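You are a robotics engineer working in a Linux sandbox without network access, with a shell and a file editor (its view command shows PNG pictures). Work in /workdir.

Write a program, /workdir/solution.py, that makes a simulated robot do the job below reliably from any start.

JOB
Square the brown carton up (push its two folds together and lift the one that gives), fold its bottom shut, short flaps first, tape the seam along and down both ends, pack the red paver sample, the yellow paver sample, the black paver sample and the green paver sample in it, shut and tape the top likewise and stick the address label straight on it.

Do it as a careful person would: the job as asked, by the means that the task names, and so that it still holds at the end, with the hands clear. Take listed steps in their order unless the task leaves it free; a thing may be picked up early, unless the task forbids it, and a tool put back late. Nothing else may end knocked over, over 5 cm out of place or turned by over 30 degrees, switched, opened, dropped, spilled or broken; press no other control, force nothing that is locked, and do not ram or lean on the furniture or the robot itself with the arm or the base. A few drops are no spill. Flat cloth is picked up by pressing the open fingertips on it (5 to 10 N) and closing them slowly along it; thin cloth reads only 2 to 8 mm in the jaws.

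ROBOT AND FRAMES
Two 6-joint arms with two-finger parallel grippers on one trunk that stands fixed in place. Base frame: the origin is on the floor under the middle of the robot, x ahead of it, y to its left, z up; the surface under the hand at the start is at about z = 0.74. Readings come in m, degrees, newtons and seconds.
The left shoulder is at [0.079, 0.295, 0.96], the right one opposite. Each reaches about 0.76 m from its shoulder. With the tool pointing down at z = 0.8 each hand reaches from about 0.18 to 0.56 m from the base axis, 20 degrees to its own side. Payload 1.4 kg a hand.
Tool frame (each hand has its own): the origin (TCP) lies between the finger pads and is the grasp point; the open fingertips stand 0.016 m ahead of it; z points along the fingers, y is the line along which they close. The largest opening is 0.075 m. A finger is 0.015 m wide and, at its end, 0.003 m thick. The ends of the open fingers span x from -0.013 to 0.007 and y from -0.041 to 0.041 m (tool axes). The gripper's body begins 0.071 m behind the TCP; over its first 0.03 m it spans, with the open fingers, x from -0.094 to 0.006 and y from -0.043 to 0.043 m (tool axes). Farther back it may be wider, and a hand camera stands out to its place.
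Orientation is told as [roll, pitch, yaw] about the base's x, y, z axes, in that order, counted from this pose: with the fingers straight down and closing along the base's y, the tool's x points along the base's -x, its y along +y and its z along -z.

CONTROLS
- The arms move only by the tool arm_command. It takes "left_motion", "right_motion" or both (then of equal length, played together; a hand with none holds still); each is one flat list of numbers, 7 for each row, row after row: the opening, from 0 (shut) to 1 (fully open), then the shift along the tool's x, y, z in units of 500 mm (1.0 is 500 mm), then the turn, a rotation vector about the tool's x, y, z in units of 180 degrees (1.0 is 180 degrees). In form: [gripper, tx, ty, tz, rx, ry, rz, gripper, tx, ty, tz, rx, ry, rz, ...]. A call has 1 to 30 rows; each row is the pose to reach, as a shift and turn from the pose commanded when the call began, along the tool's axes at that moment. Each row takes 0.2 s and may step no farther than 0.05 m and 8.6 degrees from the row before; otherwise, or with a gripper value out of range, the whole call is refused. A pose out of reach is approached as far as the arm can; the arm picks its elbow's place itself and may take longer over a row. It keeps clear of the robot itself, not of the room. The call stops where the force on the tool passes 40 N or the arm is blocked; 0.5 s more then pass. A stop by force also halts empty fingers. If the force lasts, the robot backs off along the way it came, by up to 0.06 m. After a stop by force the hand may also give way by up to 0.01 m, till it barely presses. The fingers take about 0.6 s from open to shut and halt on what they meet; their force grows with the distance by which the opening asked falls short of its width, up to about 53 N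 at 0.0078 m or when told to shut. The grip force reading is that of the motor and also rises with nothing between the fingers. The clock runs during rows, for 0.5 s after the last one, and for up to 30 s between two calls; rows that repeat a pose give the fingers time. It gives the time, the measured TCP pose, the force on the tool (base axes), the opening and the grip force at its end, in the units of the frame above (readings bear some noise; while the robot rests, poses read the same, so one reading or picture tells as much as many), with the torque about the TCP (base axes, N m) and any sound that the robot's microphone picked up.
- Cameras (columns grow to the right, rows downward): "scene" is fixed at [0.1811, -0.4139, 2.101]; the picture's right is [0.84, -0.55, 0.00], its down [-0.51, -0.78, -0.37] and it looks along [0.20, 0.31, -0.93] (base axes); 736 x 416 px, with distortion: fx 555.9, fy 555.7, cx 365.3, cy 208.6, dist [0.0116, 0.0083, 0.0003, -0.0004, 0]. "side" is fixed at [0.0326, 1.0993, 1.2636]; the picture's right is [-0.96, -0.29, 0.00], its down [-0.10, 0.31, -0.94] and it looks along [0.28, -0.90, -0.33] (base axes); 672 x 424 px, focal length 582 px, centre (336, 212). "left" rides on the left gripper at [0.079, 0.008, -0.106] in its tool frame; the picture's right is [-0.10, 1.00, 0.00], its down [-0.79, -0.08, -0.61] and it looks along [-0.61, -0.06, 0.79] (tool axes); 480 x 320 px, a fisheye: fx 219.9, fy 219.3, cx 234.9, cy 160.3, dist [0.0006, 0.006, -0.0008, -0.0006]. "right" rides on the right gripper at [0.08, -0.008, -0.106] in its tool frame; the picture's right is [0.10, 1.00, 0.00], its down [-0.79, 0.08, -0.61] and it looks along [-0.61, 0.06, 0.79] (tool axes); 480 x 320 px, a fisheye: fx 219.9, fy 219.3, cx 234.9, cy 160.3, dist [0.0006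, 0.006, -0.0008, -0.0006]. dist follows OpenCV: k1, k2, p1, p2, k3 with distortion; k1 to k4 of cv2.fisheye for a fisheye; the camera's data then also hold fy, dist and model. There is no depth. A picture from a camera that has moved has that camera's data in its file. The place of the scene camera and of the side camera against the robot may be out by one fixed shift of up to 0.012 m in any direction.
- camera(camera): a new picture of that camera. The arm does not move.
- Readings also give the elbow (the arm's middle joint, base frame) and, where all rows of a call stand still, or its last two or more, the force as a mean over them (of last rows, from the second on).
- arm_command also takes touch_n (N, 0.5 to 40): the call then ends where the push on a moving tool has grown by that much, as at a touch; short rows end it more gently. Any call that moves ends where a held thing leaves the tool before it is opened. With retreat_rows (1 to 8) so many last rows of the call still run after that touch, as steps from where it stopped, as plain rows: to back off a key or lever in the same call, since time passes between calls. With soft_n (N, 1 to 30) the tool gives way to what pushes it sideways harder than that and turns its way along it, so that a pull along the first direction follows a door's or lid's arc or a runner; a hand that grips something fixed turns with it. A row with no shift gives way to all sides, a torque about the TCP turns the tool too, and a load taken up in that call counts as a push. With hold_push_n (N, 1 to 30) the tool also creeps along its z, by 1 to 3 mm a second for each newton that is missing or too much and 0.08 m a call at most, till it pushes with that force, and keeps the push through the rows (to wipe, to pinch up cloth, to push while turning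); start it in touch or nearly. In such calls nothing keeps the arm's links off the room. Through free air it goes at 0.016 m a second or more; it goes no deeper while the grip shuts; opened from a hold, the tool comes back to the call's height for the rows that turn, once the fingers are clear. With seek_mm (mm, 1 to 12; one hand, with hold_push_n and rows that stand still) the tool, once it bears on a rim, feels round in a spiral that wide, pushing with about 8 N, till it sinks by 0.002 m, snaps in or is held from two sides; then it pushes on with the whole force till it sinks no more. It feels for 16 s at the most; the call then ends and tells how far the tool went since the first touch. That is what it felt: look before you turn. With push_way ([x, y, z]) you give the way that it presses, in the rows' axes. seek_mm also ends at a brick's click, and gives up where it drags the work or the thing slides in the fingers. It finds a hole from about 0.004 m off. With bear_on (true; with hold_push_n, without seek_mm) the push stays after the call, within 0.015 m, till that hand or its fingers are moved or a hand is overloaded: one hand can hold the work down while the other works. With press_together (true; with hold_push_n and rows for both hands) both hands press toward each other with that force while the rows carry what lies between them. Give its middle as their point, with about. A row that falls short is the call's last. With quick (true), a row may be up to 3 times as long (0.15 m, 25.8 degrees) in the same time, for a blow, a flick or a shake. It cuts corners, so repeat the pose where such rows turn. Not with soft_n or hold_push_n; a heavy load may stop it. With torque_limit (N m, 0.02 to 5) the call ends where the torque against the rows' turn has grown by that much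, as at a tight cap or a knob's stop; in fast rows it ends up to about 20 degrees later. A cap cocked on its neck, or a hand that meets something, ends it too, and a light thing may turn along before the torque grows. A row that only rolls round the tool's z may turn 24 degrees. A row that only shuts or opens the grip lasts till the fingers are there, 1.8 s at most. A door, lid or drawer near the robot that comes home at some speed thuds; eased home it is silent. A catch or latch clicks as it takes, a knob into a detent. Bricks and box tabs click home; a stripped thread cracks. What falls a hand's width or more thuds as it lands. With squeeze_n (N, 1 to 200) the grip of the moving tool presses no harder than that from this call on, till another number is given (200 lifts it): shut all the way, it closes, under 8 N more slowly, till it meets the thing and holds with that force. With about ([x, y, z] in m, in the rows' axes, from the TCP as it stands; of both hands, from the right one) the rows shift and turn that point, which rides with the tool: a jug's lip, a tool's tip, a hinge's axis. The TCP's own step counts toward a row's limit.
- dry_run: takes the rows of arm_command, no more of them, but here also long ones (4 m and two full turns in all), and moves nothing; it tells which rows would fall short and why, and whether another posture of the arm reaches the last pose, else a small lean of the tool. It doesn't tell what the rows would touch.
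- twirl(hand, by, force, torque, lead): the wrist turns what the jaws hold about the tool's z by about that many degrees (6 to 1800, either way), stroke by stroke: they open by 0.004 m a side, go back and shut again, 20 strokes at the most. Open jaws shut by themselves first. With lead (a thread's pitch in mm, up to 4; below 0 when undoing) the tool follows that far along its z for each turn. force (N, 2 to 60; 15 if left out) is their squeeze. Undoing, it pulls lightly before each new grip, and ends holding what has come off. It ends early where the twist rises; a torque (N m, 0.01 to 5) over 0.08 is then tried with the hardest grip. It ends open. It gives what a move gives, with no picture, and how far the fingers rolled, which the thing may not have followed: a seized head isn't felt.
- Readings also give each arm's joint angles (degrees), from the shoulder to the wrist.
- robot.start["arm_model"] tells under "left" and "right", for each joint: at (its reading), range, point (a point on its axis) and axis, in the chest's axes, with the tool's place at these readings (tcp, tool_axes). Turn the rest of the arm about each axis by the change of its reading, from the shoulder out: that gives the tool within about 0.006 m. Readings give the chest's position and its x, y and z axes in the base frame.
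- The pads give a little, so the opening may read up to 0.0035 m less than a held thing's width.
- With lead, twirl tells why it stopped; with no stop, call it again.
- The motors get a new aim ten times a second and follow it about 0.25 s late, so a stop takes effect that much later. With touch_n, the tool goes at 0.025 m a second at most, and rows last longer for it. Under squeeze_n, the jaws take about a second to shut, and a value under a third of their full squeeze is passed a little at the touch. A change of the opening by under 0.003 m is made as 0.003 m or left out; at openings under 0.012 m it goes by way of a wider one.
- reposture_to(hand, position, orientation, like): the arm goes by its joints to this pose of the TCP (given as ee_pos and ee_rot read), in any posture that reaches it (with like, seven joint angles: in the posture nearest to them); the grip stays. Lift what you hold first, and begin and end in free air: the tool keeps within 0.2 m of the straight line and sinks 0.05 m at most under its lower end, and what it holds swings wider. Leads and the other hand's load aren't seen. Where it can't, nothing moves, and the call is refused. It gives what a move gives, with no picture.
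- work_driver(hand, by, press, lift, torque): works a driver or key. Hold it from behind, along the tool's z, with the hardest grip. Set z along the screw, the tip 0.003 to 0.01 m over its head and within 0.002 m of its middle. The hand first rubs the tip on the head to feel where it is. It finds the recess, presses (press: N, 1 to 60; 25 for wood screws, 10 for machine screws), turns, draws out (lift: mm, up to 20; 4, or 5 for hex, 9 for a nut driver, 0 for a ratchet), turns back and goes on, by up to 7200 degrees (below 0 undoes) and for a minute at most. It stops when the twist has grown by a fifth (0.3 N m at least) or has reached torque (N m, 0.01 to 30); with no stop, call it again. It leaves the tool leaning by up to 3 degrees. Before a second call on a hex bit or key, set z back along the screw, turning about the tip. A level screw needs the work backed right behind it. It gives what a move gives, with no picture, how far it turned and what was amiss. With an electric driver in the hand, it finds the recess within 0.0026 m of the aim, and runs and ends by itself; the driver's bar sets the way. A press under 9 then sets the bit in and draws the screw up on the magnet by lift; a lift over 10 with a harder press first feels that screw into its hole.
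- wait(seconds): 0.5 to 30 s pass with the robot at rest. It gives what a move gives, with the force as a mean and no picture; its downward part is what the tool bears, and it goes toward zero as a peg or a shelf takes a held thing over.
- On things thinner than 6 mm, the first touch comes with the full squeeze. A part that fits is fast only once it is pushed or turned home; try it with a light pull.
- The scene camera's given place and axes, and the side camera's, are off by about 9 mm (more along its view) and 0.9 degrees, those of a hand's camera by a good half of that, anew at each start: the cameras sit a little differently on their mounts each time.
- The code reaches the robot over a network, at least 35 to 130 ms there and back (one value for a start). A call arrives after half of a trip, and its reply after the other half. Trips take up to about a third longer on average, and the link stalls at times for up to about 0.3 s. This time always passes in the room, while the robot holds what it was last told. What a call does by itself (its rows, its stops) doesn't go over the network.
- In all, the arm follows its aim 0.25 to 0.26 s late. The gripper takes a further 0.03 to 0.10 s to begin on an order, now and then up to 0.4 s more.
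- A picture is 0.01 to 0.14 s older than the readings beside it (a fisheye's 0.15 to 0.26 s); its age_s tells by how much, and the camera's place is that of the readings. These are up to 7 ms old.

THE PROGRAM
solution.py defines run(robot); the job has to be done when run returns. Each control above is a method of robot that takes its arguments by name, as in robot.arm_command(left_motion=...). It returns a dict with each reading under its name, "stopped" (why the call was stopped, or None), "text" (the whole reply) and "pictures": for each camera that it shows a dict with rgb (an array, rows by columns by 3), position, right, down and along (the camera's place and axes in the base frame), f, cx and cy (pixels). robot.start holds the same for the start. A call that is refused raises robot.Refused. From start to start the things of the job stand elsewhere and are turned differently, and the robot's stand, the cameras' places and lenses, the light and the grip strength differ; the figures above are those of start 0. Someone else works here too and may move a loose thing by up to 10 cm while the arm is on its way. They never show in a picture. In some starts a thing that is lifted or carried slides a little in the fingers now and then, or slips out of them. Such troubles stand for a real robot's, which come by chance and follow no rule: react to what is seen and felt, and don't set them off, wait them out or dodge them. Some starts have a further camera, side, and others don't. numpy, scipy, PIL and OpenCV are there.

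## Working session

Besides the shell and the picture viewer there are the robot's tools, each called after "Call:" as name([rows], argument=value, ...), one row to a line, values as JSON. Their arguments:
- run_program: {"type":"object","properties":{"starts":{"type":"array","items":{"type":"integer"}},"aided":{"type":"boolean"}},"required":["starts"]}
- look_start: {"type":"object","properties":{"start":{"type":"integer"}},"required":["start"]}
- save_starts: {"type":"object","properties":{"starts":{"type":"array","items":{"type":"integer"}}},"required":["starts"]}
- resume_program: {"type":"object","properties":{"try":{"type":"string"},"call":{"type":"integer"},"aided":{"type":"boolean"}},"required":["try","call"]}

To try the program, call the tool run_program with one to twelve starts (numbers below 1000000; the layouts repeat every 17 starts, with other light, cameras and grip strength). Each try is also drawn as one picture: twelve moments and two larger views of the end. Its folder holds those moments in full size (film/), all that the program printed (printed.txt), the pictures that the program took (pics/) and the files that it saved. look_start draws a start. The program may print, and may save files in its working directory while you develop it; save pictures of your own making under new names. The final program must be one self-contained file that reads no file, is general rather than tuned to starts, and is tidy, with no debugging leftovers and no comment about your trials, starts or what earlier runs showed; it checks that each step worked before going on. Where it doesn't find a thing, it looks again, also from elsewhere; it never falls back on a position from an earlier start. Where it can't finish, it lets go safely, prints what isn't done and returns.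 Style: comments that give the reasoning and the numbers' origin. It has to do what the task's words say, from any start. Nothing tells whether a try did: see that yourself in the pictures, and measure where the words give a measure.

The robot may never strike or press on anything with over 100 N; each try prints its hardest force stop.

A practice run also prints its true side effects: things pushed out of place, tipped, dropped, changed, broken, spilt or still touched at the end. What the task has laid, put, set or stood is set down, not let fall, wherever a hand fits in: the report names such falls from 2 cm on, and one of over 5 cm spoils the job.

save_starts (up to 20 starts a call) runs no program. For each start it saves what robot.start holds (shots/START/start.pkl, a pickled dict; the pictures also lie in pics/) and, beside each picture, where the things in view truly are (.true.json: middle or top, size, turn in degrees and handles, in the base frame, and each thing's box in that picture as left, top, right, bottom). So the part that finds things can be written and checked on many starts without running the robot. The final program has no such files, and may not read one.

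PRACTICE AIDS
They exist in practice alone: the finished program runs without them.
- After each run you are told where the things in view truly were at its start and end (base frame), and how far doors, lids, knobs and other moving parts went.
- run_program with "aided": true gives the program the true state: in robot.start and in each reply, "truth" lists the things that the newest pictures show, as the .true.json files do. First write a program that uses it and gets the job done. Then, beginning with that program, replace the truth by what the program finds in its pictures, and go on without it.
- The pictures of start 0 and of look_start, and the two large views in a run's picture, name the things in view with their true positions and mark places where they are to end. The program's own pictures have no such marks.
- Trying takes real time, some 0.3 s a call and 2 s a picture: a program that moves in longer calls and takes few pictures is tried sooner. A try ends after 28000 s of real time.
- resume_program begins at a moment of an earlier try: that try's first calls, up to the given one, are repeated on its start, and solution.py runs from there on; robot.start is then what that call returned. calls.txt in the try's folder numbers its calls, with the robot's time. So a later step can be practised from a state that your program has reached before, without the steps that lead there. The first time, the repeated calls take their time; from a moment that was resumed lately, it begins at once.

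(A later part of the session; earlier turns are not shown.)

View /workdir/runs/091_start143/film.png

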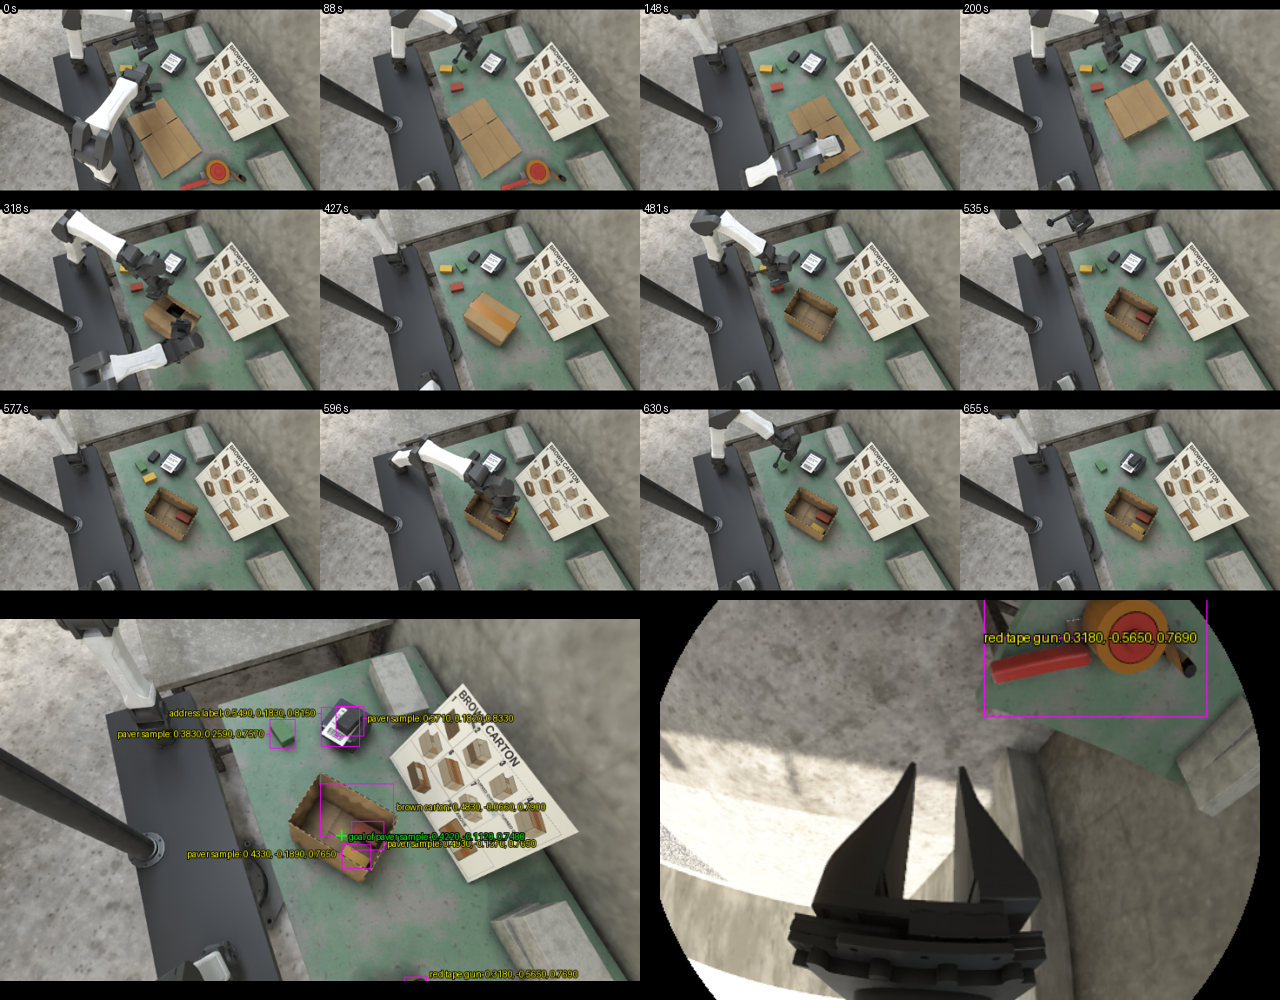

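```bash
cd /workdir; ls runs/091_start143/pics | grep png | tail -22 | tr '\n' ' '; echo; tail -45 runs/091_start143/calls.txt | tr '\n' ';'; cat dev/mont.py; cat dev/dbg.py; cat dev/replay.py
```

```text
293_scene.png 295_scene.png 296_left.png 297_scene.png 299_scene.png 300_left.png 313_scene.png 314_left.png 316_scene.png 317_left.png 327_scene.png 328_scene.png 330_scene.png 331_left.png 338_scene.png 340_scene.png 350_scene.png 352_scene.png 353_left.png 362_scene.png 367_scene.png 368_scene.png 
302 584.3 s arm_command;303 586.1 s arm_command;304 587.6 s arm_command;305 589.3 s arm_command;306 591.1 s arm_command;307 591.2 s camera;308 595.9 s arm_command;309 595.9 s camera;310 597.3 s arm_command;311 598.8 s arm_command;312 600.1 s arm_command;313 603.3 s arm_command;314 604.7 s arm_command;315 606.0 s arm_command;316 607.8 s arm_command;317 609.2 s arm_command;318 612.5 s arm_command;319 612.6 s camera;320 617.8 s arm_command;321 617.9 s camera;322 618.0 s camera;323 619.4 s arm_command;324 620.8 s arm_command;325 622.2 s arm_command;326 624.0 s arm_command;327 625.3 s arm_command;328 626.7 s arm_command;329 628.3 s arm_command;330 630.0 s arm_command;331 630.1 s camera;332 633.9 s arm_command;333 635.3 s arm_command;334 640.9 s arm_command;335 641.7 s reposture_to;336 641.7 s camera;337 642.0 s camera;338 644.7 s arm_command;339 646.1 s arm_command;340 647.7 s arm_command;341 649.1 s arm_command;342 650.2 s arm_command;343 651.6 s arm_command;344 653.2 s arm_command;345 654.6 s arm_command;346 655.3 s reposture_to;#!/usr/bin/env python3
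"""mont.py out cols scale files... (file may be name:x0,y0,x1,y1)"""
import sys, cv2, numpy as np, os
out, cols, sc = sys.argv[1], int(sys.argv[2]), float(sys.argv[3])
ims = []
import glob
for f in [g + ':' + a.partition(':')[2] for a in sys.argv[4:] for g in sorted(glob.glob(a.partition(':')[0]))]:
    n, _, c = f.partition(':')
    a = cv2.imread(n)
    if c:
        x0, y0, x1, y1 = map(int, c.split(',')); a = a[y0:y1, x0:x1]
    a = cv2.resize(a, None, fx=sc, fy=sc, interpolation=cv2.INTER_CUBIC if sc > 1 else cv2.INTER_AREA)
    cv2.putText(a, os.path.basename(n)[:-4], (3, 13), cv2.FONT_HERSHEY_SIMPLEX, 0.45, (0, 255, 255), 1, cv2.LINE_AA)
    ims.append(a)
H = max(i.shape[0] for i in ims); W = max(i.shape[1] for i in ims)
rows = -(-len(ims) // cols)
m = np.zeros((H * rows, W * cols, 3), np.uint8)
for j, i in enumerate(ims):
    m[(j // cols) * H:(j // cols) * H + i.shape[0], (j % cols) * W:(j % cols) * W + i.shape[1]] = i
cv2.imwrite(out, m)
"""Development helpers: logging, picture saving, checkpoints."""
import pickle, time, os, traceback
import cv2, numpy as np
import kin, core
kin.Pose.__repr__ = lambda T: '(%.4f %.4f %.4f | %.1f %.1f %.1f)' % (*T.p, *kin.R_to_rpy(T.R))
kin.Kinematics.margin = lambda k, T: -99.0 if k.inverse(T) is None else k.room(k.inverse(T))
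_read = core.Arm.read
def read(a, r):
    _read(a, r)
    if a.side + '_ft_force' in r: a.force = np.array(r[a.side + '_ft_force'])
core.Arm.read = read
np.set_printoptions(precision=3, suppress=True, linewidth=200)
S = dict(n=0, t=0.0, truth=None, t0=time.time(), npic=0, tag='')
def say(*a):
    with open('log.txt', 'a') as f: print(f"[{S['n']}|{S['t']:.0f}]", *a, file=f)
class Spy:
    def __init__(self, robot):
        self._r = robot; self.start = robot.start; self.Refused = robot.Refused; S['truth'] = robot.start.get('truth')
    def __getattr__(self, name):
        def f(**kw):
            r = getattr(self._r, name)(**kw); S['n'] += 1
            S['t'] = r.get('time_s', S['t']); S['truth'] = r.get('truth', S['truth']); S['last'] = r
            odd = [f'{k}: {v}' for k, v in r.items() if k not in ('text', 'truth', 'pictures', 'time_s', 'taken') and not any(w in k for w in ('mean force', 'stops so far', 'stopped in', '_ee_', '_ft_', '_grip_w', '_grasp_f', 'joint', 'elbow', 'chest')) and v]
            if odd: say('ODD', name, odd)
            with open('trace.txt', 'a') as g: print(S['n'], name, {k: v for k, v in kw.items() if 'motion' not in k}, r['text'].replace('\n', '; '), file=g)
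            for c, p in r.get('pictures', {}).items():
                n = f"p{S['n']:03d}_{S['tag']}_{c}"
                cv2.imwrite(n + '.png', p['rgb'][..., ::-1])
                pickle.dump(({k: v for k, v in p.items() if k != 'rgb'}, S['truth']), open(n + '.pk', 'wb'))
            return r
        return f
def snap(rig, tag, *cams):
    S['tag'] = tag
    out = [rig.look(c) for c in cams or ('scene', 'side')]
    S['tag'] = ''
    return out
def thing(name):
    t = [t for t in S['truth'] or [] if t['name'] == name]
    return t[0] if t else None
def angles():
    return ' '.join(f"{''.join(w[0] for w in t['name'].split()[2:])if 'back b' not in t['name'] else 'Kbf'}={t['now']:.0f}".replace('btf', 'Ktf') for t in sorted(S['truth'] or [], key=lambda t: t['name'][-8:]) if 'now' in t)
def carton():
    t = thing('brown carton'); i = thing('brown carton inside')
    return f"carton {t and (t['centre'], t['yaw'], t['tilt'])} in {i and (i.get('top', i.get('centre')), i['yaw'])} | {angles()}"
def state(a):
    return f"{a.side[0]} at{a.at} err{((a.at.p - a.goal.p) * 1000).round(1)} {a.at.gap(a.goal)[1]:.1f}d F{a.force.round(0)} w{a.width * 1000:.1f}"
def checkpoint(name, obj):
    rig = obj if hasattr(obj, 'robot') else obj.rig
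    r, rig.robot = rig.robot, None
    pickle.dump((S['n'], obj), open(f'ck_{name}.pkl', 'wb')); rig.robot = r
    say('checkpoint', name, 'call', S['n'], 'real', round(time.time() - S['t0']))
def restore(run, name, robot):
    S['n'], obj = pickle.load(open(f'/workdir/runs/{run}/ck_{name}.pkl', 'rb'))
    rig = obj if hasattr(obj, 'robot') else obj.rig
    rig.robot = robot; S['obj'] = obj
    return obj
def guarded(f):
    def run(robot):
        try: f(Spy(robot))
        except Exception:
            say(traceback.format_exc()[-900:]); print(traceback.format_exc()[-200:])
            if 'obj' in S: checkpoint('crash', S['obj'])
        say('end real', round(time.time() - S['t0']))
    return run
def cam_pose(arm, eye, target, free=lambda T: True):
    """A reachable hand pose whose camera sits at eye and sees target in the upper middle of its picture."""
    from kin import Pose, unit, rot, X, Z
    best = None
    z = unit(np.asarray(target) - eye)
    x0 = unit(np.cross(z, Z + 0.01 * X))
    for a in range(0, 360, 10):
        x = rot(z, a) @ x0
        for tilt in (10, 20):
            C = Pose(eye, np.column_stack([x, np.cross(z, x), z])).turned(x, -tilt)
            T = C @ arm.mount.inv()
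            if arm.margin(T) > 2 and free(T):
                s = min(arm.margin(T), 10) - abs(arm.joints_for(T)[5]) * 0.02
                if best is None or s > best[0]: best = s, T

def torques(a):
    """Joint deflection (deg) and joint torque from the reported wrench."""
    q = a.kin.inverse(a.cmd)
    return (a.q - q), a.kin.jacobian(a.q).T @ np.r_[a.force, a.torque]

def wall():
    t = [t['now'] if 'back wall' not in t['name'] else 180 - t['now'] for t in S['truth'] if 'wall' in t['name'] and 'now' in t]
    c = thing('brown carton')
    return t and round(t[0], 1), c and (c['centre'], c['yaw'], c['tilt'])
def truth_blocks(T=None):
    from kin import Pose, rot, Z
    return [(t['name'], Pose(t['centre'], rot(Z, t['yaw'])), np.array(t['size']) / 2) for t in T or S['truth'] if 'size' in t and 'centre' in t and 'carton' not in t['name']]
def clear(arm, T, blocks):
    from shape import arm_balls, from_block
    b = arm_balls(arm.kin, T, arm.opening * 0.075)
    return min((round(float(from_block(b, P, h).min()), 3), n) for n, P, h in blocks), int(arm.margin(T))
"""Offline replay of the sightings of earlier runs."""
import sys, glob, pickle, re, os; sys.path.insert(0, '/workdir/dev')
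from job import *
np.set_printoptions(precision=2, suppress=True, linewidth=200)
class Run:
    def __init__(self, d):
        self.d = d; f = sorted(glob.glob(d + '/ck_[0-9]*.pkl')) + glob.glob(d + '/ck_crash.pkl')
        self.j = pickle.load(open(f[0], 'rb'))[1]
        self.trace = {int(l.split()[0]): l for l in open(d + '/trace.txt') if l[0].isdigit()}
        self.log = open(d + '/log.txt').read().split('\n')
    def readings(self, n):
        for k in sorted((k for k in self.trace if k <= n), reverse=True):
            if 'left_ee_pos' in self.trace[k] and 'right_ee_pos' in self.trace[k]:
                return {a: eval(b) for a, b in re.findall(r'((?:left|right)_[a-z_ ]+): (\[.*?\]|[-\d.]+)', self.trace[k])}
    def picture(self, n):
        f = glob.glob(self.d + '/p%03d_*.pk' % n)
        if not f: return None
        data, truth = pickle.load(open(f[0], 'rb')); c = f[0][:-3].split('_')[-1]
        p = Picture(dict(data, rgb=cv2.imread(f[0][:-3] + '.png')[..., ::-1].copy())); j = self.j; r = self.readings(n)
        for a in j.rig.arms:
            a.read(r); a.opening = a.width / 0.075; a.carried = np.zeros((0, 4))
            if a.side == c: p.pose = a.at @ a.mount
        if c == 'scene': p.pose = j.rig.scene_pose
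        if c == 'side': return None
        p.camera, p.truth, p.n = c, truth, n
        return prepare(p, j.green[c], j.balls())
    def sighting(self, n):
        """The pictures that end with call n."""
        if n == 32: return [self.picture(k) for k in (4, 7, 10, 13, 16, 19, 22, 25, 28, 31)]
        out = []
        while True:
            p = self.picture(n); out.insert(0, p); n -= 1
            if p.camera == 'scene': return out
    def sees(self, name):
        return [(int(l[1:].split('|')[0]), l) for l in self.log if ' SEE ' + name in l]
def true(pictures, key):
    t = [t for p in pictures for t in p.truth or [] if t['name'] == key]
    return t and t[-1]
def true_gun(pictures):
    t = true(pictures, 'red tape gun')
    return t and on_table(*t['centre'][:2], t['yaw']).along(0.1415, -0.051, 0)
```

```bash
cd /workdir; P=runs/091_start143/pics; python dev/mont.py v/a.png 3 1.0 "$P/350_scene.png:200,20,680,340" "$P/352_scene.png:200,20,680,340" "$P/353_left.png" "$P/362_scene.png:200,20,680,340" "$P/367_scene.png:200,20,680,340" "$P/368_scene.png:200,20,680,340"; cat dev/plan.py; cat dev/shape.py
```

```text
from shape import *

PLATFORM = (Pose((0.02, 0, 0.70)), vec(0.15, 0.6, 0.20))        # the stand that carries the arms


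def body_balls(arm, Q):
    """Centres (postures x balls x 3) and radii of the hand, its load and the two long links."""
    p, R, P, _ = arm.kin.chain(np.atleast_2d(Q) + arm.offset)
    hand = np.r_[hand_balls(arm.opening * 0.075), arm.carried]
    t = np.linspace(0.15, 1, 6)[:, None]
    links = [P[:, [i]] + t * (P[:, [i + 1]] - P[:, [i]]) for i in (1, 2)]
    centres = np.concatenate([p[:, None] + hand[:, :3] @ R.transpose(0, 2, 1), *links], 1)
    return arm.base @ centres, np.r_[hand[:, 3], [0.042] * 12]


def apart(arm, Q, other, P):
    """Room between the arms in postures Q and P (one, or as many), beyond the 0.144 m between links that the robot's own guard insists on."""
    (C, r), (D, s) = body_balls(arm, Q), body_balls(other, P)
    r, s = (np.r_[x[:-12] + 0.01, [0.072] * 12] for x in (r, s))
    d2 = (C * C).sum(-1)[..., None] + (D * D).sum(-1)[:, None] - 2 * C @ D.transpose(0, 2, 1)
    return (np.sqrt(np.maximum(d2, 0)) - s - r[:, None]).min((1, 2))


def clearance(arm, Q, blocks, other=None, floor=True):
    """For each posture, the gap to the table, the blocks and the other arm. Without floor, the fingers may touch the table."""
    C, r = body_balls(arm, Q)
    gap = C[..., 2] - TABLE + (0 if floor else 0.05 * (r < 0.01) + 0.01)
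    for T, half in blocks + [PLATFORM]:
        gap = np.minimum(gap, from_block(C, T, half))
    gap = (gap - r).min(-1)
    return np.minimum(gap, apart(arm, Q, other, other.q)) if other else gap


def ease(arm, poses, blocks, margin=20.0, room=0.025):
    """1 where the arm has its margin to the joint limits and room to the blocks at all poses; below 0 where it cannot be there."""
    Q = [arm.kin.inverse(arm.base.inv() @ T) for T in poses]
    if any(q is None for q in Q):
        return -9.0
    Q = np.array(Q) - arm.offset
    joints = arm.kin.room(Q).min() / margin
    return min(joints, 1.0, clearance(arm, Q, blocks, floor=False).min() / room) if joints > 0 else joints


def route(arm, T, blocks, other, room=0.028):
    """Joint-space corners of a way to T that keeps room from everything, less only near its two ends. A fast hand trails by up to 0.02 m."""
    q0, q1 = arm.reach(arm.goal), arm.reach(T)
    ends = clearance(arm, [q0, q1], blocks, other)
    ends = np.minimum(0.7 * ends, ends) - 0.002
    levers = np.radians(vec(0.4, 0.45, 0.35, 0.25, 0.2, 0.1))       # metres that a degree of each joint moves the hand

    def far(a, b):
        return np.linalg.norm((a - b) * levers, axis=-1)

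    def free(a, b):
        Q = np.linspace(a, b, int(far(a, b) / 0.012) + 2)
        need = np.minimum(room, np.minimum(ends[0] + 0.15 * far(Q, q0), ends[1] + 0.15 * far(Q, q1)))
        return (clearance(arm, Q, blocks, other) >= need).all()

    if free(q0, q1):
        return [q1]
    # Corners to try: the two ends lifted or drawn back, the straight way with the shoulder raised, and random postures round it.
    backed = [arm.joints_for(E.along(0, 0, -back).shifted(0, 0, up)) for E in (arm.goal, T) for back in (0, 0.06) for up in (0.06, 0.12, 0.2)]
    backed = [q for q in backed if q is not None] + [q - lift * np.eye(6)[1] for q in np.linspace(q0, q1, 7) for lift in (10, 20, 32)]
    rng, n = np.random.default_rng(0), 900
    V = q0 + np.clip(rng.uniform(-0.3, 1.3, (n, 1)), 0, 1) * (q1 - q0) + rng.normal(0, 1, (n, 6)) * rng.choice([6, 12, 25], (n, 1))
    V = np.concatenate([np.reshape(backed, (-1, 6)), V])
    keep = (arm.kin.room(V) > 4) & (clearance(arm, V, blocks, other) > room)
    rank = (far(V, q0) + far(V, q1)) * (np.arange(len(V)) >= len(backed))
    V = V[keep][np.argsort(rank[keep])][:150]
    outs, ins = [v for v in V if free(q0, v)], [v for v in V if free(v, q1)]
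    pairs = sorted(((a, b) for a in outs for b in ins), key=lambda p: far(q0, p[0]) + far(*p) + far(p[1], q1))
    for a, b in pairs[:150] + pairs[150::9]:
        if free(a, b):
            return [a, b, q1] if far(a, b) else [a, q1]
    if room > 0.012:
        return route(arm, T, blocks, other, room / 2)
    raise Failed('the %s hand finds no free way' % arm.side)


def free_path(arm, T, blocks, other):
    path = []
    for q in route(arm, T, blocks, other):
        path += arm.swing(arm.pose_of(q), path[-1] if path else None)
    return path[:-1] + [T]
from core import *

# ======== Keeping clear: bodies are balls (x, y, z, radius), obstacles are blocks (pose, half sizes) ========


def hand_balls(width):
    """The hand in its tool frame: two fingers, the gripper's body, the wrist and the camera."""
    finger = [(-0.003, 0.002, 0.012, 0.004), (-0.004, 0.003, -0.005, 0.006), (-0.002, 0.007, -0.03, 0.007), (-0.025, 0.007, -0.03, 0.007),
              (-0.004, 0.013, -0.06, 0.011), (-0.04, 0.012, -0.055, 0.011), (-0.08, 0.013, -0.07, 0.011)]
    balls = [(x, s * (width / 2 + y), z, r) for x, y, z, r in finger for s in (-1, 1)]
    balls += [(x, y, -0.086, 0.015) for x in (-0.009, -0.044, -0.079) for y in (-0.03, 0, 0.03)]
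    balls += [(-0.044, 0, -0.125, 0.033), (-0.044, 0, -0.166, 0.042), (0.083, 0, -0.112, 0.02), (0.05, 0, -0.115, 0.01), (0.02, 0, -0.115, 0.012)]
    return np.array(balls)


def placed(T, balls):
    return np.c_[T @ balls[:, :3], balls[:, 3]]


def outline(x, y):
    """A rectangle on the table, as points."""
    return np.array([(a, b, 0.004, 0.0) for a in np.linspace(*x, 13) for b in np.linspace(*y, 9)])


def block(T, x, y, z):
    """The block that spans these ranges in the frame T."""
    low, high = np.transpose([x, y, z])
    return T @ Pose((low + high) / 2), (high - low) / 2


def between(a, b):
    """The gap between two sets of balls."""
    return (np.linalg.norm(a[:, None, :3] - b[:, :3], axis=-1) - a[:, None, 3] - b[:, 3]).min()


def from_block(points, T, half):
    d = np.abs((points - T.p) @ T.R) - half
    return np.linalg.norm(np.maximum(d, 0), axis=-1) + np.minimum(d.max(-1), 0)


def gap_to(balls, blocks):
    return min((from_block(balls[:, :3], T, half) - balls[:, 3]).min() for T, half in blocks)


def aim(azimuth, dip, roll=0.0):
    """Tool axes with the fingers pointing toward azimuth, dip degrees below the level; at roll 0 they close level and the camera is below."""
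    return rot(Z, azimuth) @ rot(Y, dip - 90) @ DOWN @ rot(Z, roll)


def tip_at(p, R):
    return Pose(np.asarray(p) - R @ TIP, R)


def best(options, score):
    scores = [score(o) for o in options]
    return options[int(np.argmax(scores))], max(scores)
```

View /workdir/v/a.png

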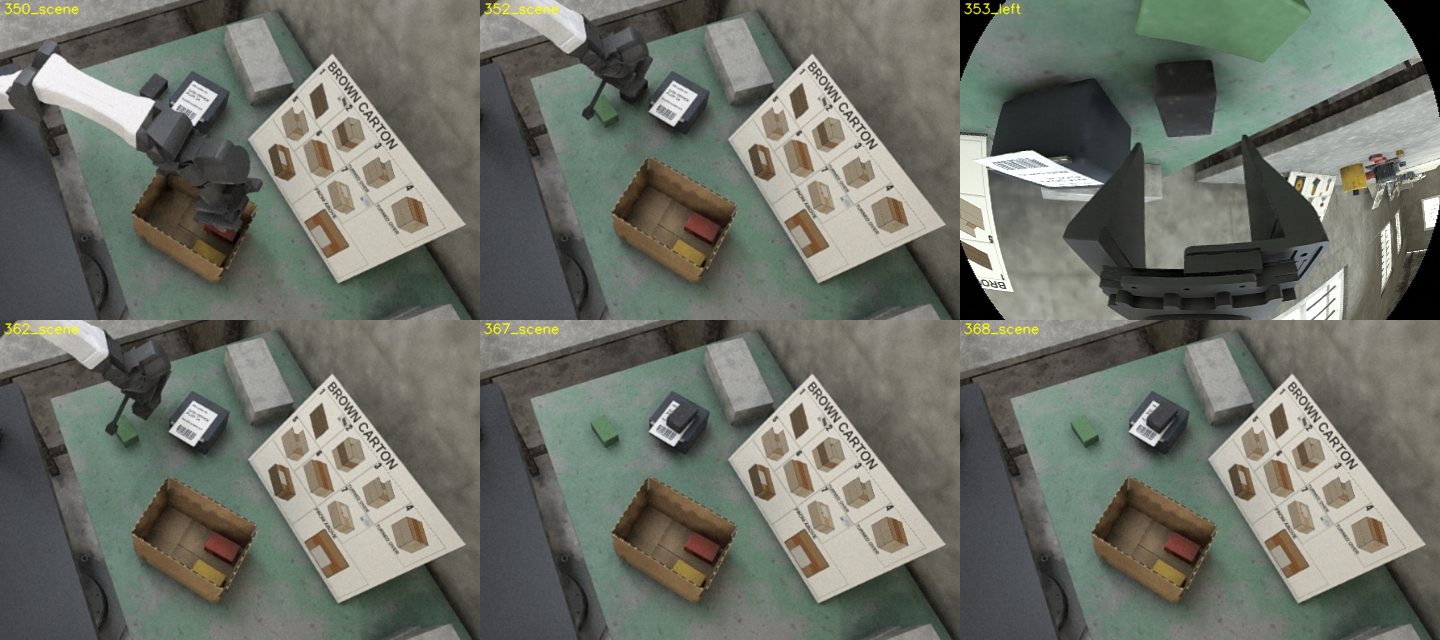

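View /workdir/runs/091_start147/film.png

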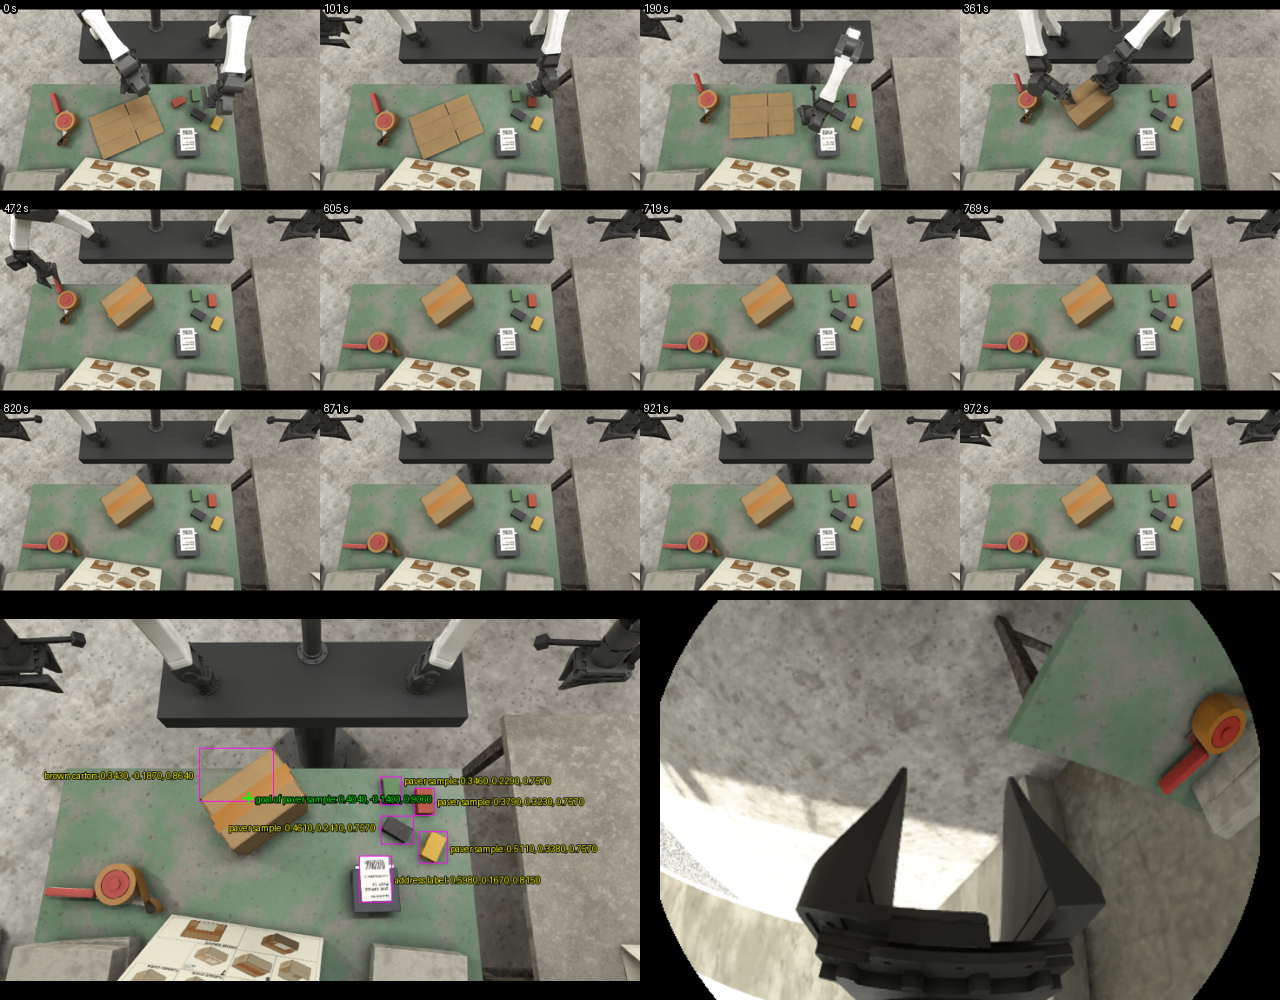

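```bash
cd /workdir; ls runs/091_start147/pics | grep png | tail -62 | tr '\n' ' '; echo; awk 'NR>215{printf "%s %s %s;", $1,$2,substr($4,1,3)}' runs/091_start147/calls.txt
```

```text
112_right.png 119_scene.png 120_right.png 128_scene.png 129_left.png 139_scene.png 140_left.png 161_scene.png 174_scene.png 175_left.png 180_scene.png 188_scene.png 189_left.png 201_scene.png 205_scene.png 210_scene.png 211_right.png 221_scene.png 222_right.png 242_scene.png 250_scene.png 251_right.png 252_scene.png 261_scene.png 262_left.png 263_right.png 265_scene.png 266_right.png 277_scene.png 278_right.png 290_scene.png 296_scene.png 302_scene.png 308_scene.png 314_scene.png 320_scene.png 326_scene.png 332_scene.png 338_scene.png 344_scene.png 350_scene.png 356_scene.png 362_scene.png 368_scene.png 374_scene.png 380_scene.png 386_scene.png 392_scene.png 398_scene.png 404_scene.png 410_scene.png 416_scene.png 422_scene.png 428_scene.png 434_scene.png 440_scene.png 446_scene.png 452_scene.png 458_scene.png 464_scene.png 470_scene.png 476_scene.png 
216 468.5 arm;217 469.9 arm;218 471.7 arm;219 471.7 cam;220 471.8 cam;221 472.0 cam;222 478.9 arm;223 482.8 arm;224 486.4 arm;225 487.6 arm;226 489.1 arm;227 490.5 arm;228 492.3 arm;229 494.9 arm;230 494.9 cam;231 495.0 cam;232 495.1 cam;233 502.9 arm;234 502.9 cam;235 503.0 cam;236 504.5 arm;237 505.9 arm;238 507.3 arm;239 509.1 arm;240 510.5 arm;241 511.9 arm;242 513.9 arm;243 515.6 arm;244 520.9 arm;245 524.9 arm;246 524.9 cam;247 525.0 cam;248 527.8 arm;249 534.4 arm;250 537.6 arm;251 543.4 arm;252 545.8 arm;253 549.6 arm;254 551.2 arm;255 554.2 arm;256 559.8 arm;257 563.8 arm;258 563.9 cam;259 571.6 arm;260 573.9 arm;261 575.3 arm;262 578.5 arm;263 579.3 rep;264 579.4 cam;265 584.2 arm;266 586.1 arm;267 587.7 arm;268 591.6 arm;269 592.4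 rep;270 592.5 cam;271 597.0 arm;272 598.6 arm;273 600.2 arm;274 604.0 arm;275 604.8 rep;276 604.9 cam;277 609.4 arm;278 611.2 arm;279 612.8 arm;280 616.6 arm;281 617.4 rep;282 617.5 cam;283 622.0 arm;284 623.9 arm;285 625.5 arm;286 629.3 arm;287 630.1 rep;288 630.2 cam;289 634.7 arm;290 636.6 arm;291 638.2 arm;292 642.0 arm;293 642.8 rep;294 642.9 cam;295 647.4 arm;296 649.4 arm;297 651.0 arm;298 654.8 arm;299 655.6 rep;300 655.7 cam;301 660.2 arm;302 662.2 arm;303 663.8 arm;304 667.6 arm;305 668.4 rep;306 668.5 cam;307 673.1 arm;308 674.6 arm;309 676.2 arm;310 680.0 arm;311 680.8 rep;312 680.9 cam;313 685.4 arm;314 687.2 arm;315 688.8 arm;316 692.7 arm;317 693.5 rep;318 693.6 cam;319 698.1 arm;320 699.7 arm;321 701.3 arm;322 705.1 arm;323 705.9 rep;324 706.0 cam;325 710.5 arm;326 712.5 arm;327 714.1 arm;328 717.9 arm;329 718.7 rep;330 718.8 cam;331 723.4 arm;332 725.0 arm;333 726.6 arm;334 730.4 arm;335 731.2 rep;336 731.3 cam;337 735.8 arm;338 737.4 arm;339 739.0 arm;340 742.8 arm;341 743.5 rep;342 743.6 cam;343 748.2 arm;344 750.0 arm;345 751.6 arm;346 755.4 arm;347 756.2 rep;348 756.3 cam;349 760.8 arm;350 762.6 arm;351 764.3 arm;352 768.1 arm;353 768.9 rep;354 769.0 cam;355 773.5 arm;356 775.5 arm;357 777.1 arm;358 781.0 arm;359 781.7 rep;360 781.8 cam;361 786.4 arm;362 788.2 arm;363 789.8 arm;364 793.6 arm;365 794.4 rep;366 794.5 cam;367 799.0 arm;368 801.0 arm;369 802.5 arm;370 806.4 arm;371 807.1 rep;372 807.2 cam;373 811.7 arm;374 814.0 arm;375 815.6 arm;376 819.5 arm;377 820.2 rep;378 820.3 cam;379 824.9 arm;380 826.7 arm;381 828.3 arm;382 832.1 arm;383 832.9 rep;384 832.9 cam;385 837.5 arm;386 839.3 arm;387 840.9 arm;388 844.7 arm;389 845.5 rep;390 845.6 cam;391 850.1 arm;392 851.7 arm;393 853.3 arm;394 857.1 arm;395 857.9 rep;396 858.0 cam;397 862.5 arm;398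 864.3 arm;399 865.9 arm;400 869.7 arm;401 870.5 rep;402 870.5 cam;403 875.0 arm;404 877.1 arm;405 878.7 arm;406 882.5 arm;407 883.3 rep;408 883.3 cam;409 887.9 arm;410 889.5 arm;411 891.0 arm;412 894.8 arm;413 895.6 rep;414 895.7 cam;415 900.2 arm;416 902.3 arm;417 903.9 arm;418 907.7 arm;419 908.5 rep;420 908.5 cam;421 913.1 arm;422 915.0 arm;423 916.6 arm;424 920.4 arm;425 921.2 rep;426 921.3 cam;427 925.8 arm;428 927.8 arm;429 929.4 arm;430 933.2 arm;431 934.0 rep;432 934.0 cam;433 938.5 arm;434 940.8 arm;435 942.4 arm;436 946.2 arm;437 947.0 rep;438 947.1 cam;439 951.6 arm;440 953.4 arm;441 955.1 arm;442 958.9 arm;443 959.7 rep;444 959.8 cam;445 961.0 arm;446 962.4 arm;447 964.0 arm;448 965.4 arm;449 966.2 rep;450 967.8 arm;451 969.0 arm;452 970.5 arm;453 971.9 arm;
```

```bash
cd /workdir; P=runs/091_start147/pics; python dev/mont.py v/a.png 3 0.85 "$P/221_scene.png" "$P/222_right.png" "$P/242_scene.png" "$P/250_scene.png" "$P/252_scene.png" "$P/261_scene.png" "$P/265_scene.png" "$P/277_scene.png" "$P/278_right.png" "$P/290_scene.png" "$P/296_scene.png" "$P/302_scene.png";  awk 'NR>185 && NR<222{printf "%s %s %s;", $1,$2,substr($4,1,3)}' runs/091_start147/calls.txt
```

```text
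186 385.4 arm;187 387.0 arm;188 388.8 arm;189 393.4 arm;190 397.2 arm;191 398.6 arm;192 398.7 cam;193 398.8 cam;194 400.5 arm;195 401.9 arm;196 403.3 arm;197 406.1 arm;198 408.1 arm;199 409.4 arm;200 415.1 arm;201 418.1 arm;202 422.2 arm;203 425.4 arm;204 431.2 arm;205 433.6 arm;206 437.4 arm;207 439.0 arm;208 442.0 arm;209 447.4 arm;210 451.4 arm;211 451.5 cam;212 459.0 arm;213 463.3 arm;214 464.7 arm;215 466.1 arm;216 468.5 arm;217 469.9 arm;218 471.7 arm;219 471.7 cam;220 471.8 cam;221 472.0 cam;
```

View /workdir/v/a.png

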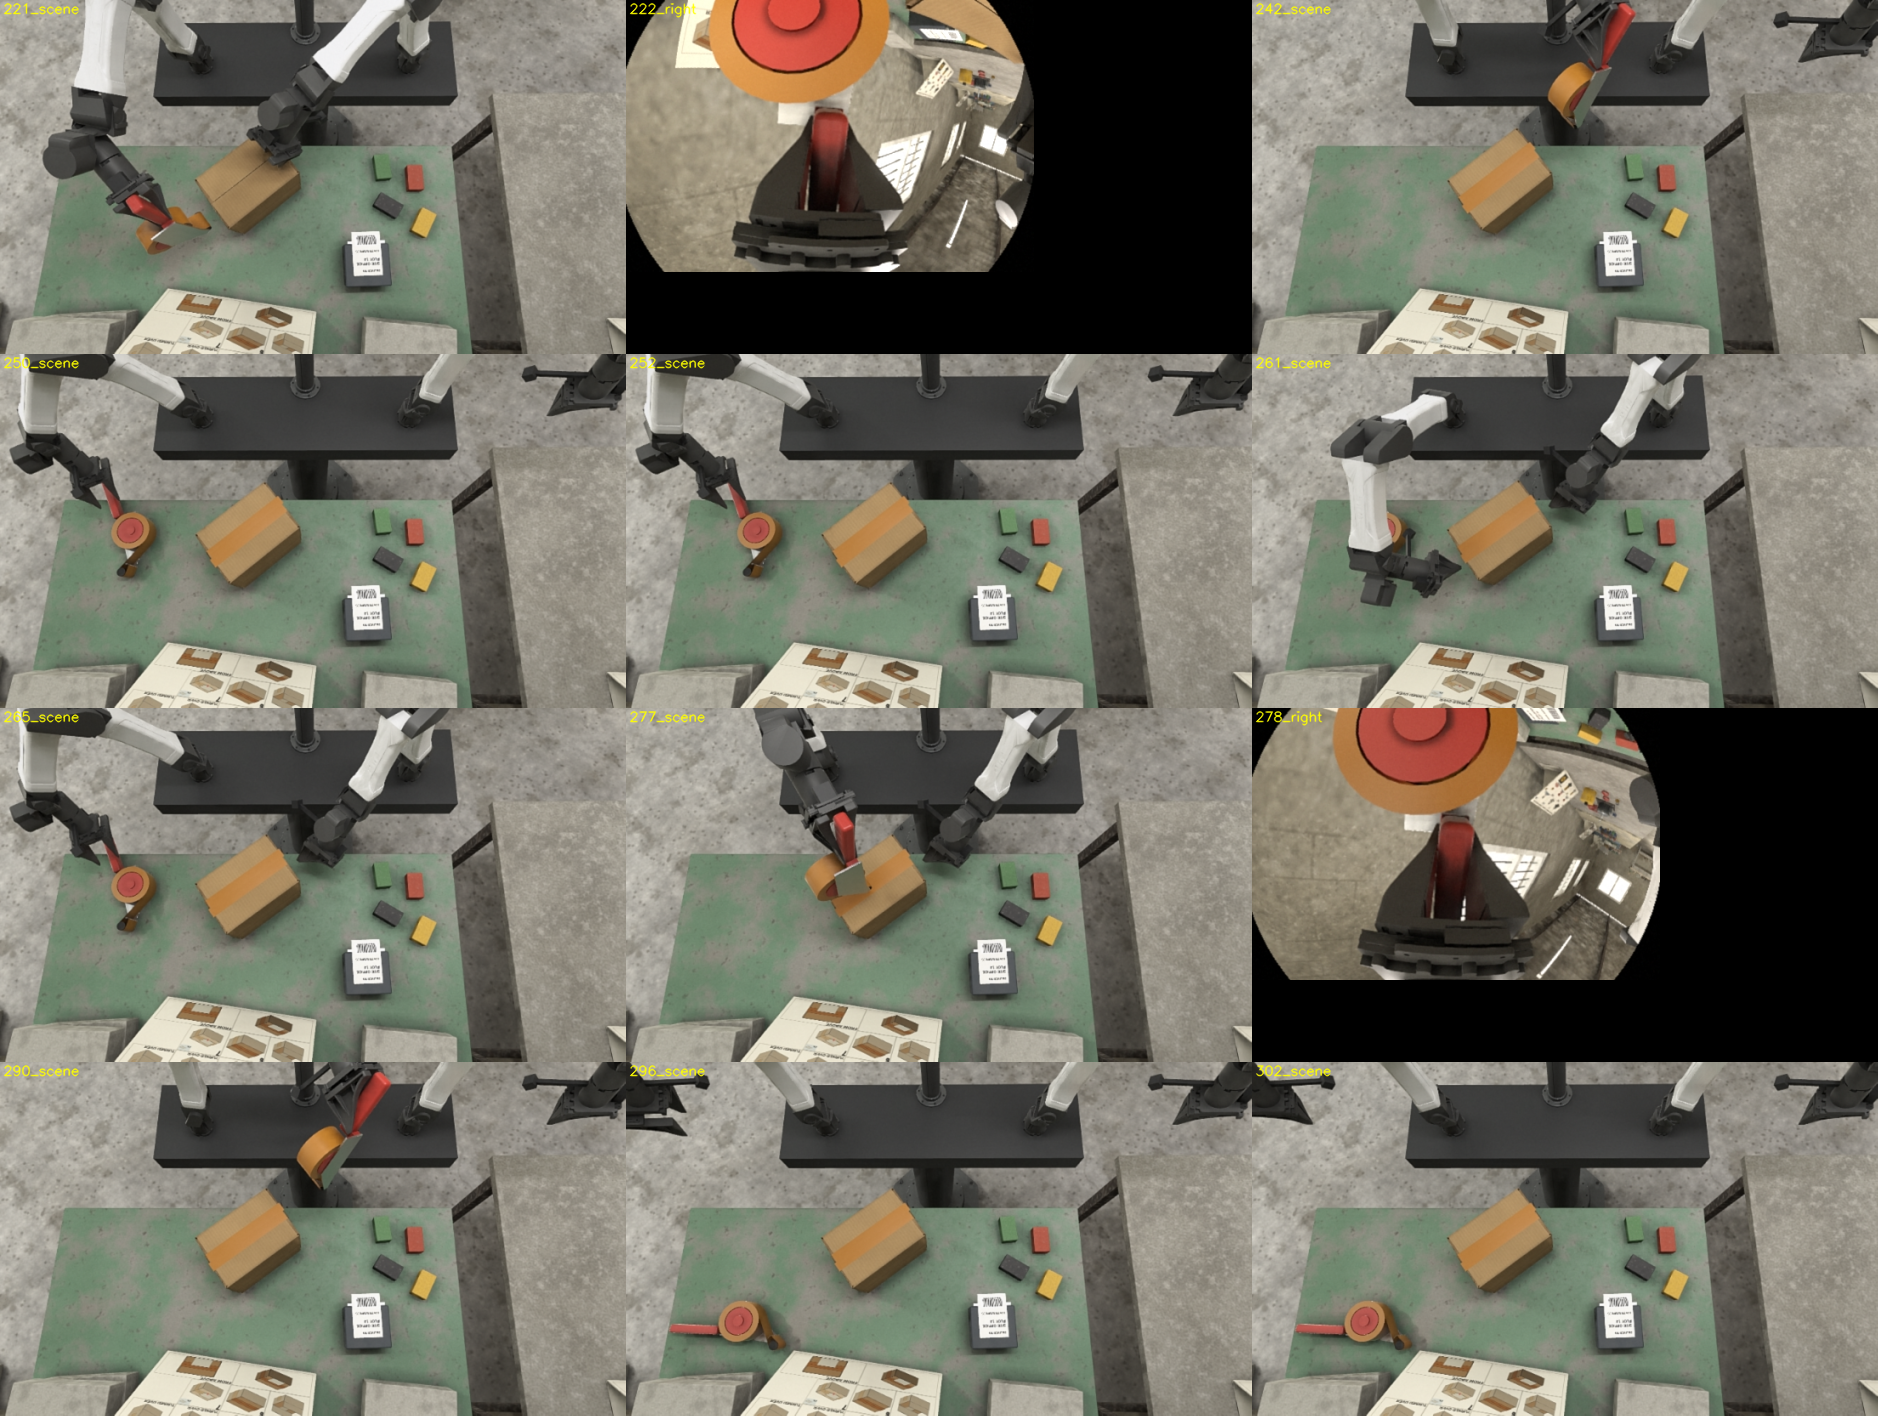

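```bash
cd /workdir; for s in 148 151 152; do echo $s; ls runs/091_start$s/pics | grep png | tail -32 | tr '\n' ' '; echo; done; awk 'NR>195{printf "%s %s %s;", $1,$2,substr($4,1,3)}' runs/091_start152/calls.txt
```

```text
148
367_scene.png 369_scene.png 370_left.png 379_scene.png 381_scene.png 392_scene.png 393_left.png 419_scene.png 431_scene.png 432_left.png 436_scene.png 446_scene.png 447_left.png 457_scene.png 461_scene.png 462_right.png 473_scene.png 474_right.png 491_scene.png 492_right.png 494_scene.png 495_right.png 506_scene.png 507_right.png 524_scene.png 525_right.png 527_scene.png 528_right.png 539_scene.png 540_right.png 557_scene.png 558_right.png 
151
340_left.png 349_scene.png 351_scene.png 361_scene.png 362_scene.png 364_scene.png 365_left.png 377_scene.png 378_left.png 380_scene.png 381_left.png 390_scene.png 392_scene.png 401_scene.png 403_scene.png 404_left.png 406_scene.png 407_left.png 409_scene.png 410_left.png 412_scene.png 413_left.png 415_scene.png 416_left.png 418_scene.png 419_left.png 421_scene.png 422_left.png 424_scene.png 425_left.png 427_scene.png 428_left.png 
152
135_scene.png 136_right.png 144_scene.png 145_left.png 155_scene.png 156_left.png 182_scene.png 194_scene.png 195_left.png 199_scene.png 210_scene.png 211_left.png 222_scene.png 226_scene.png 230_scene.png 231_right.png 244_scene.png 245_right.png 263_scene.png 264_right.png 266_scene.png 267_right.png 279_scene.png 280_right.png 298_scene.png 299_right.png 301_scene.png 302_right.png 314_scene.png 315_right.png 333_scene.png 334_right.png 
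196 391.4 arm;197 391.5 cam;198 393.6 arm;199 397.8 arm;200 401.8 arm;201 401.9 cam;202 402.0 cam;203 403.4 arm;204 404.8 arm;205 406.2 arm;206 408.1 arm;207 409.5 arm;208 410.9 arm;209 412.7 arm;210 414.5 arm;211 419.4 arm;212 423.2 arm;213 424.6 arm;214 424.6 cam;215 424.8 cam;216 426.3 arm;217 427.7 arm;218 429.1 arm;219 431.9 arm;220 433.9 arm;221 435.3 arm;222 436.7 arm;223 442.3 arm;224 445.4 arm;225 450.5 arm;226 454.3 arm;227 455.7 arm;228 457.0 arm;229 459.5 arm;230 460.9 arm;231 462.7 arm;232 462.8 cam;233 462.9 cam;234 464.2 arm;235 464.3 cam;236 464.4 cam;237 465.7 arm;238 467.1 arm;239 468.5 arm;240 470.3 arm;241 471.6 arm;242 473.0 arm;243 474.8 arm;244 476.6 arm;245 481.6 arm;246 485.4 arm;247 486.6 arm;248 486.6 cam;249 486.7 cam;250 488.5 arm;251 489.9 arm;252 491.3 arm;253 494.1 arm;254 496.1 arm;255 497.4 arm;256 498.8 arm;257 504.4 arm;258 507.4 arm;259 512.5 arm;260 516.3 arm;261 517.8 arm;262 519.2 arm;263 521.7 arm;264 523.1 arm;265 524.9 arm;266 525.0 cam;267 525.0 cam;268 526.4 arm;269 526.4 cam;270 526.5 cam;271 527.8 arm;272 529.2 arm;273 530.6 arm;274 532.4 arm;275 533.8 arm;276 535.1 arm;277 536.9 arm;278 538.7 arm;279 543.7 arm;280 547.5 arm;281 548.6 arm;282 548.7 cam;283 548.8 cam;284 550.6 arm;285 552.0 arm;286 553.3 arm;287 556.1 arm;288 558.1 arm;289 559.5 arm;290 560.9 arm;291 566.5 arm;292 569.5 arm;293 574.6 arm;294 578.4 arm;295 579.7 arm;296 581.1 arm;297 583.5 arm;298 584.9 arm;299 586.7 arm;300 586.8 cam;301 586.9 cam;302 589.2 arm;303 590.4 arm;304 591.9 arm;305 598.4 arm;306 599.5 arm;307 600.7 arm;308 602.3 arm;309 606.1 arm;
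```

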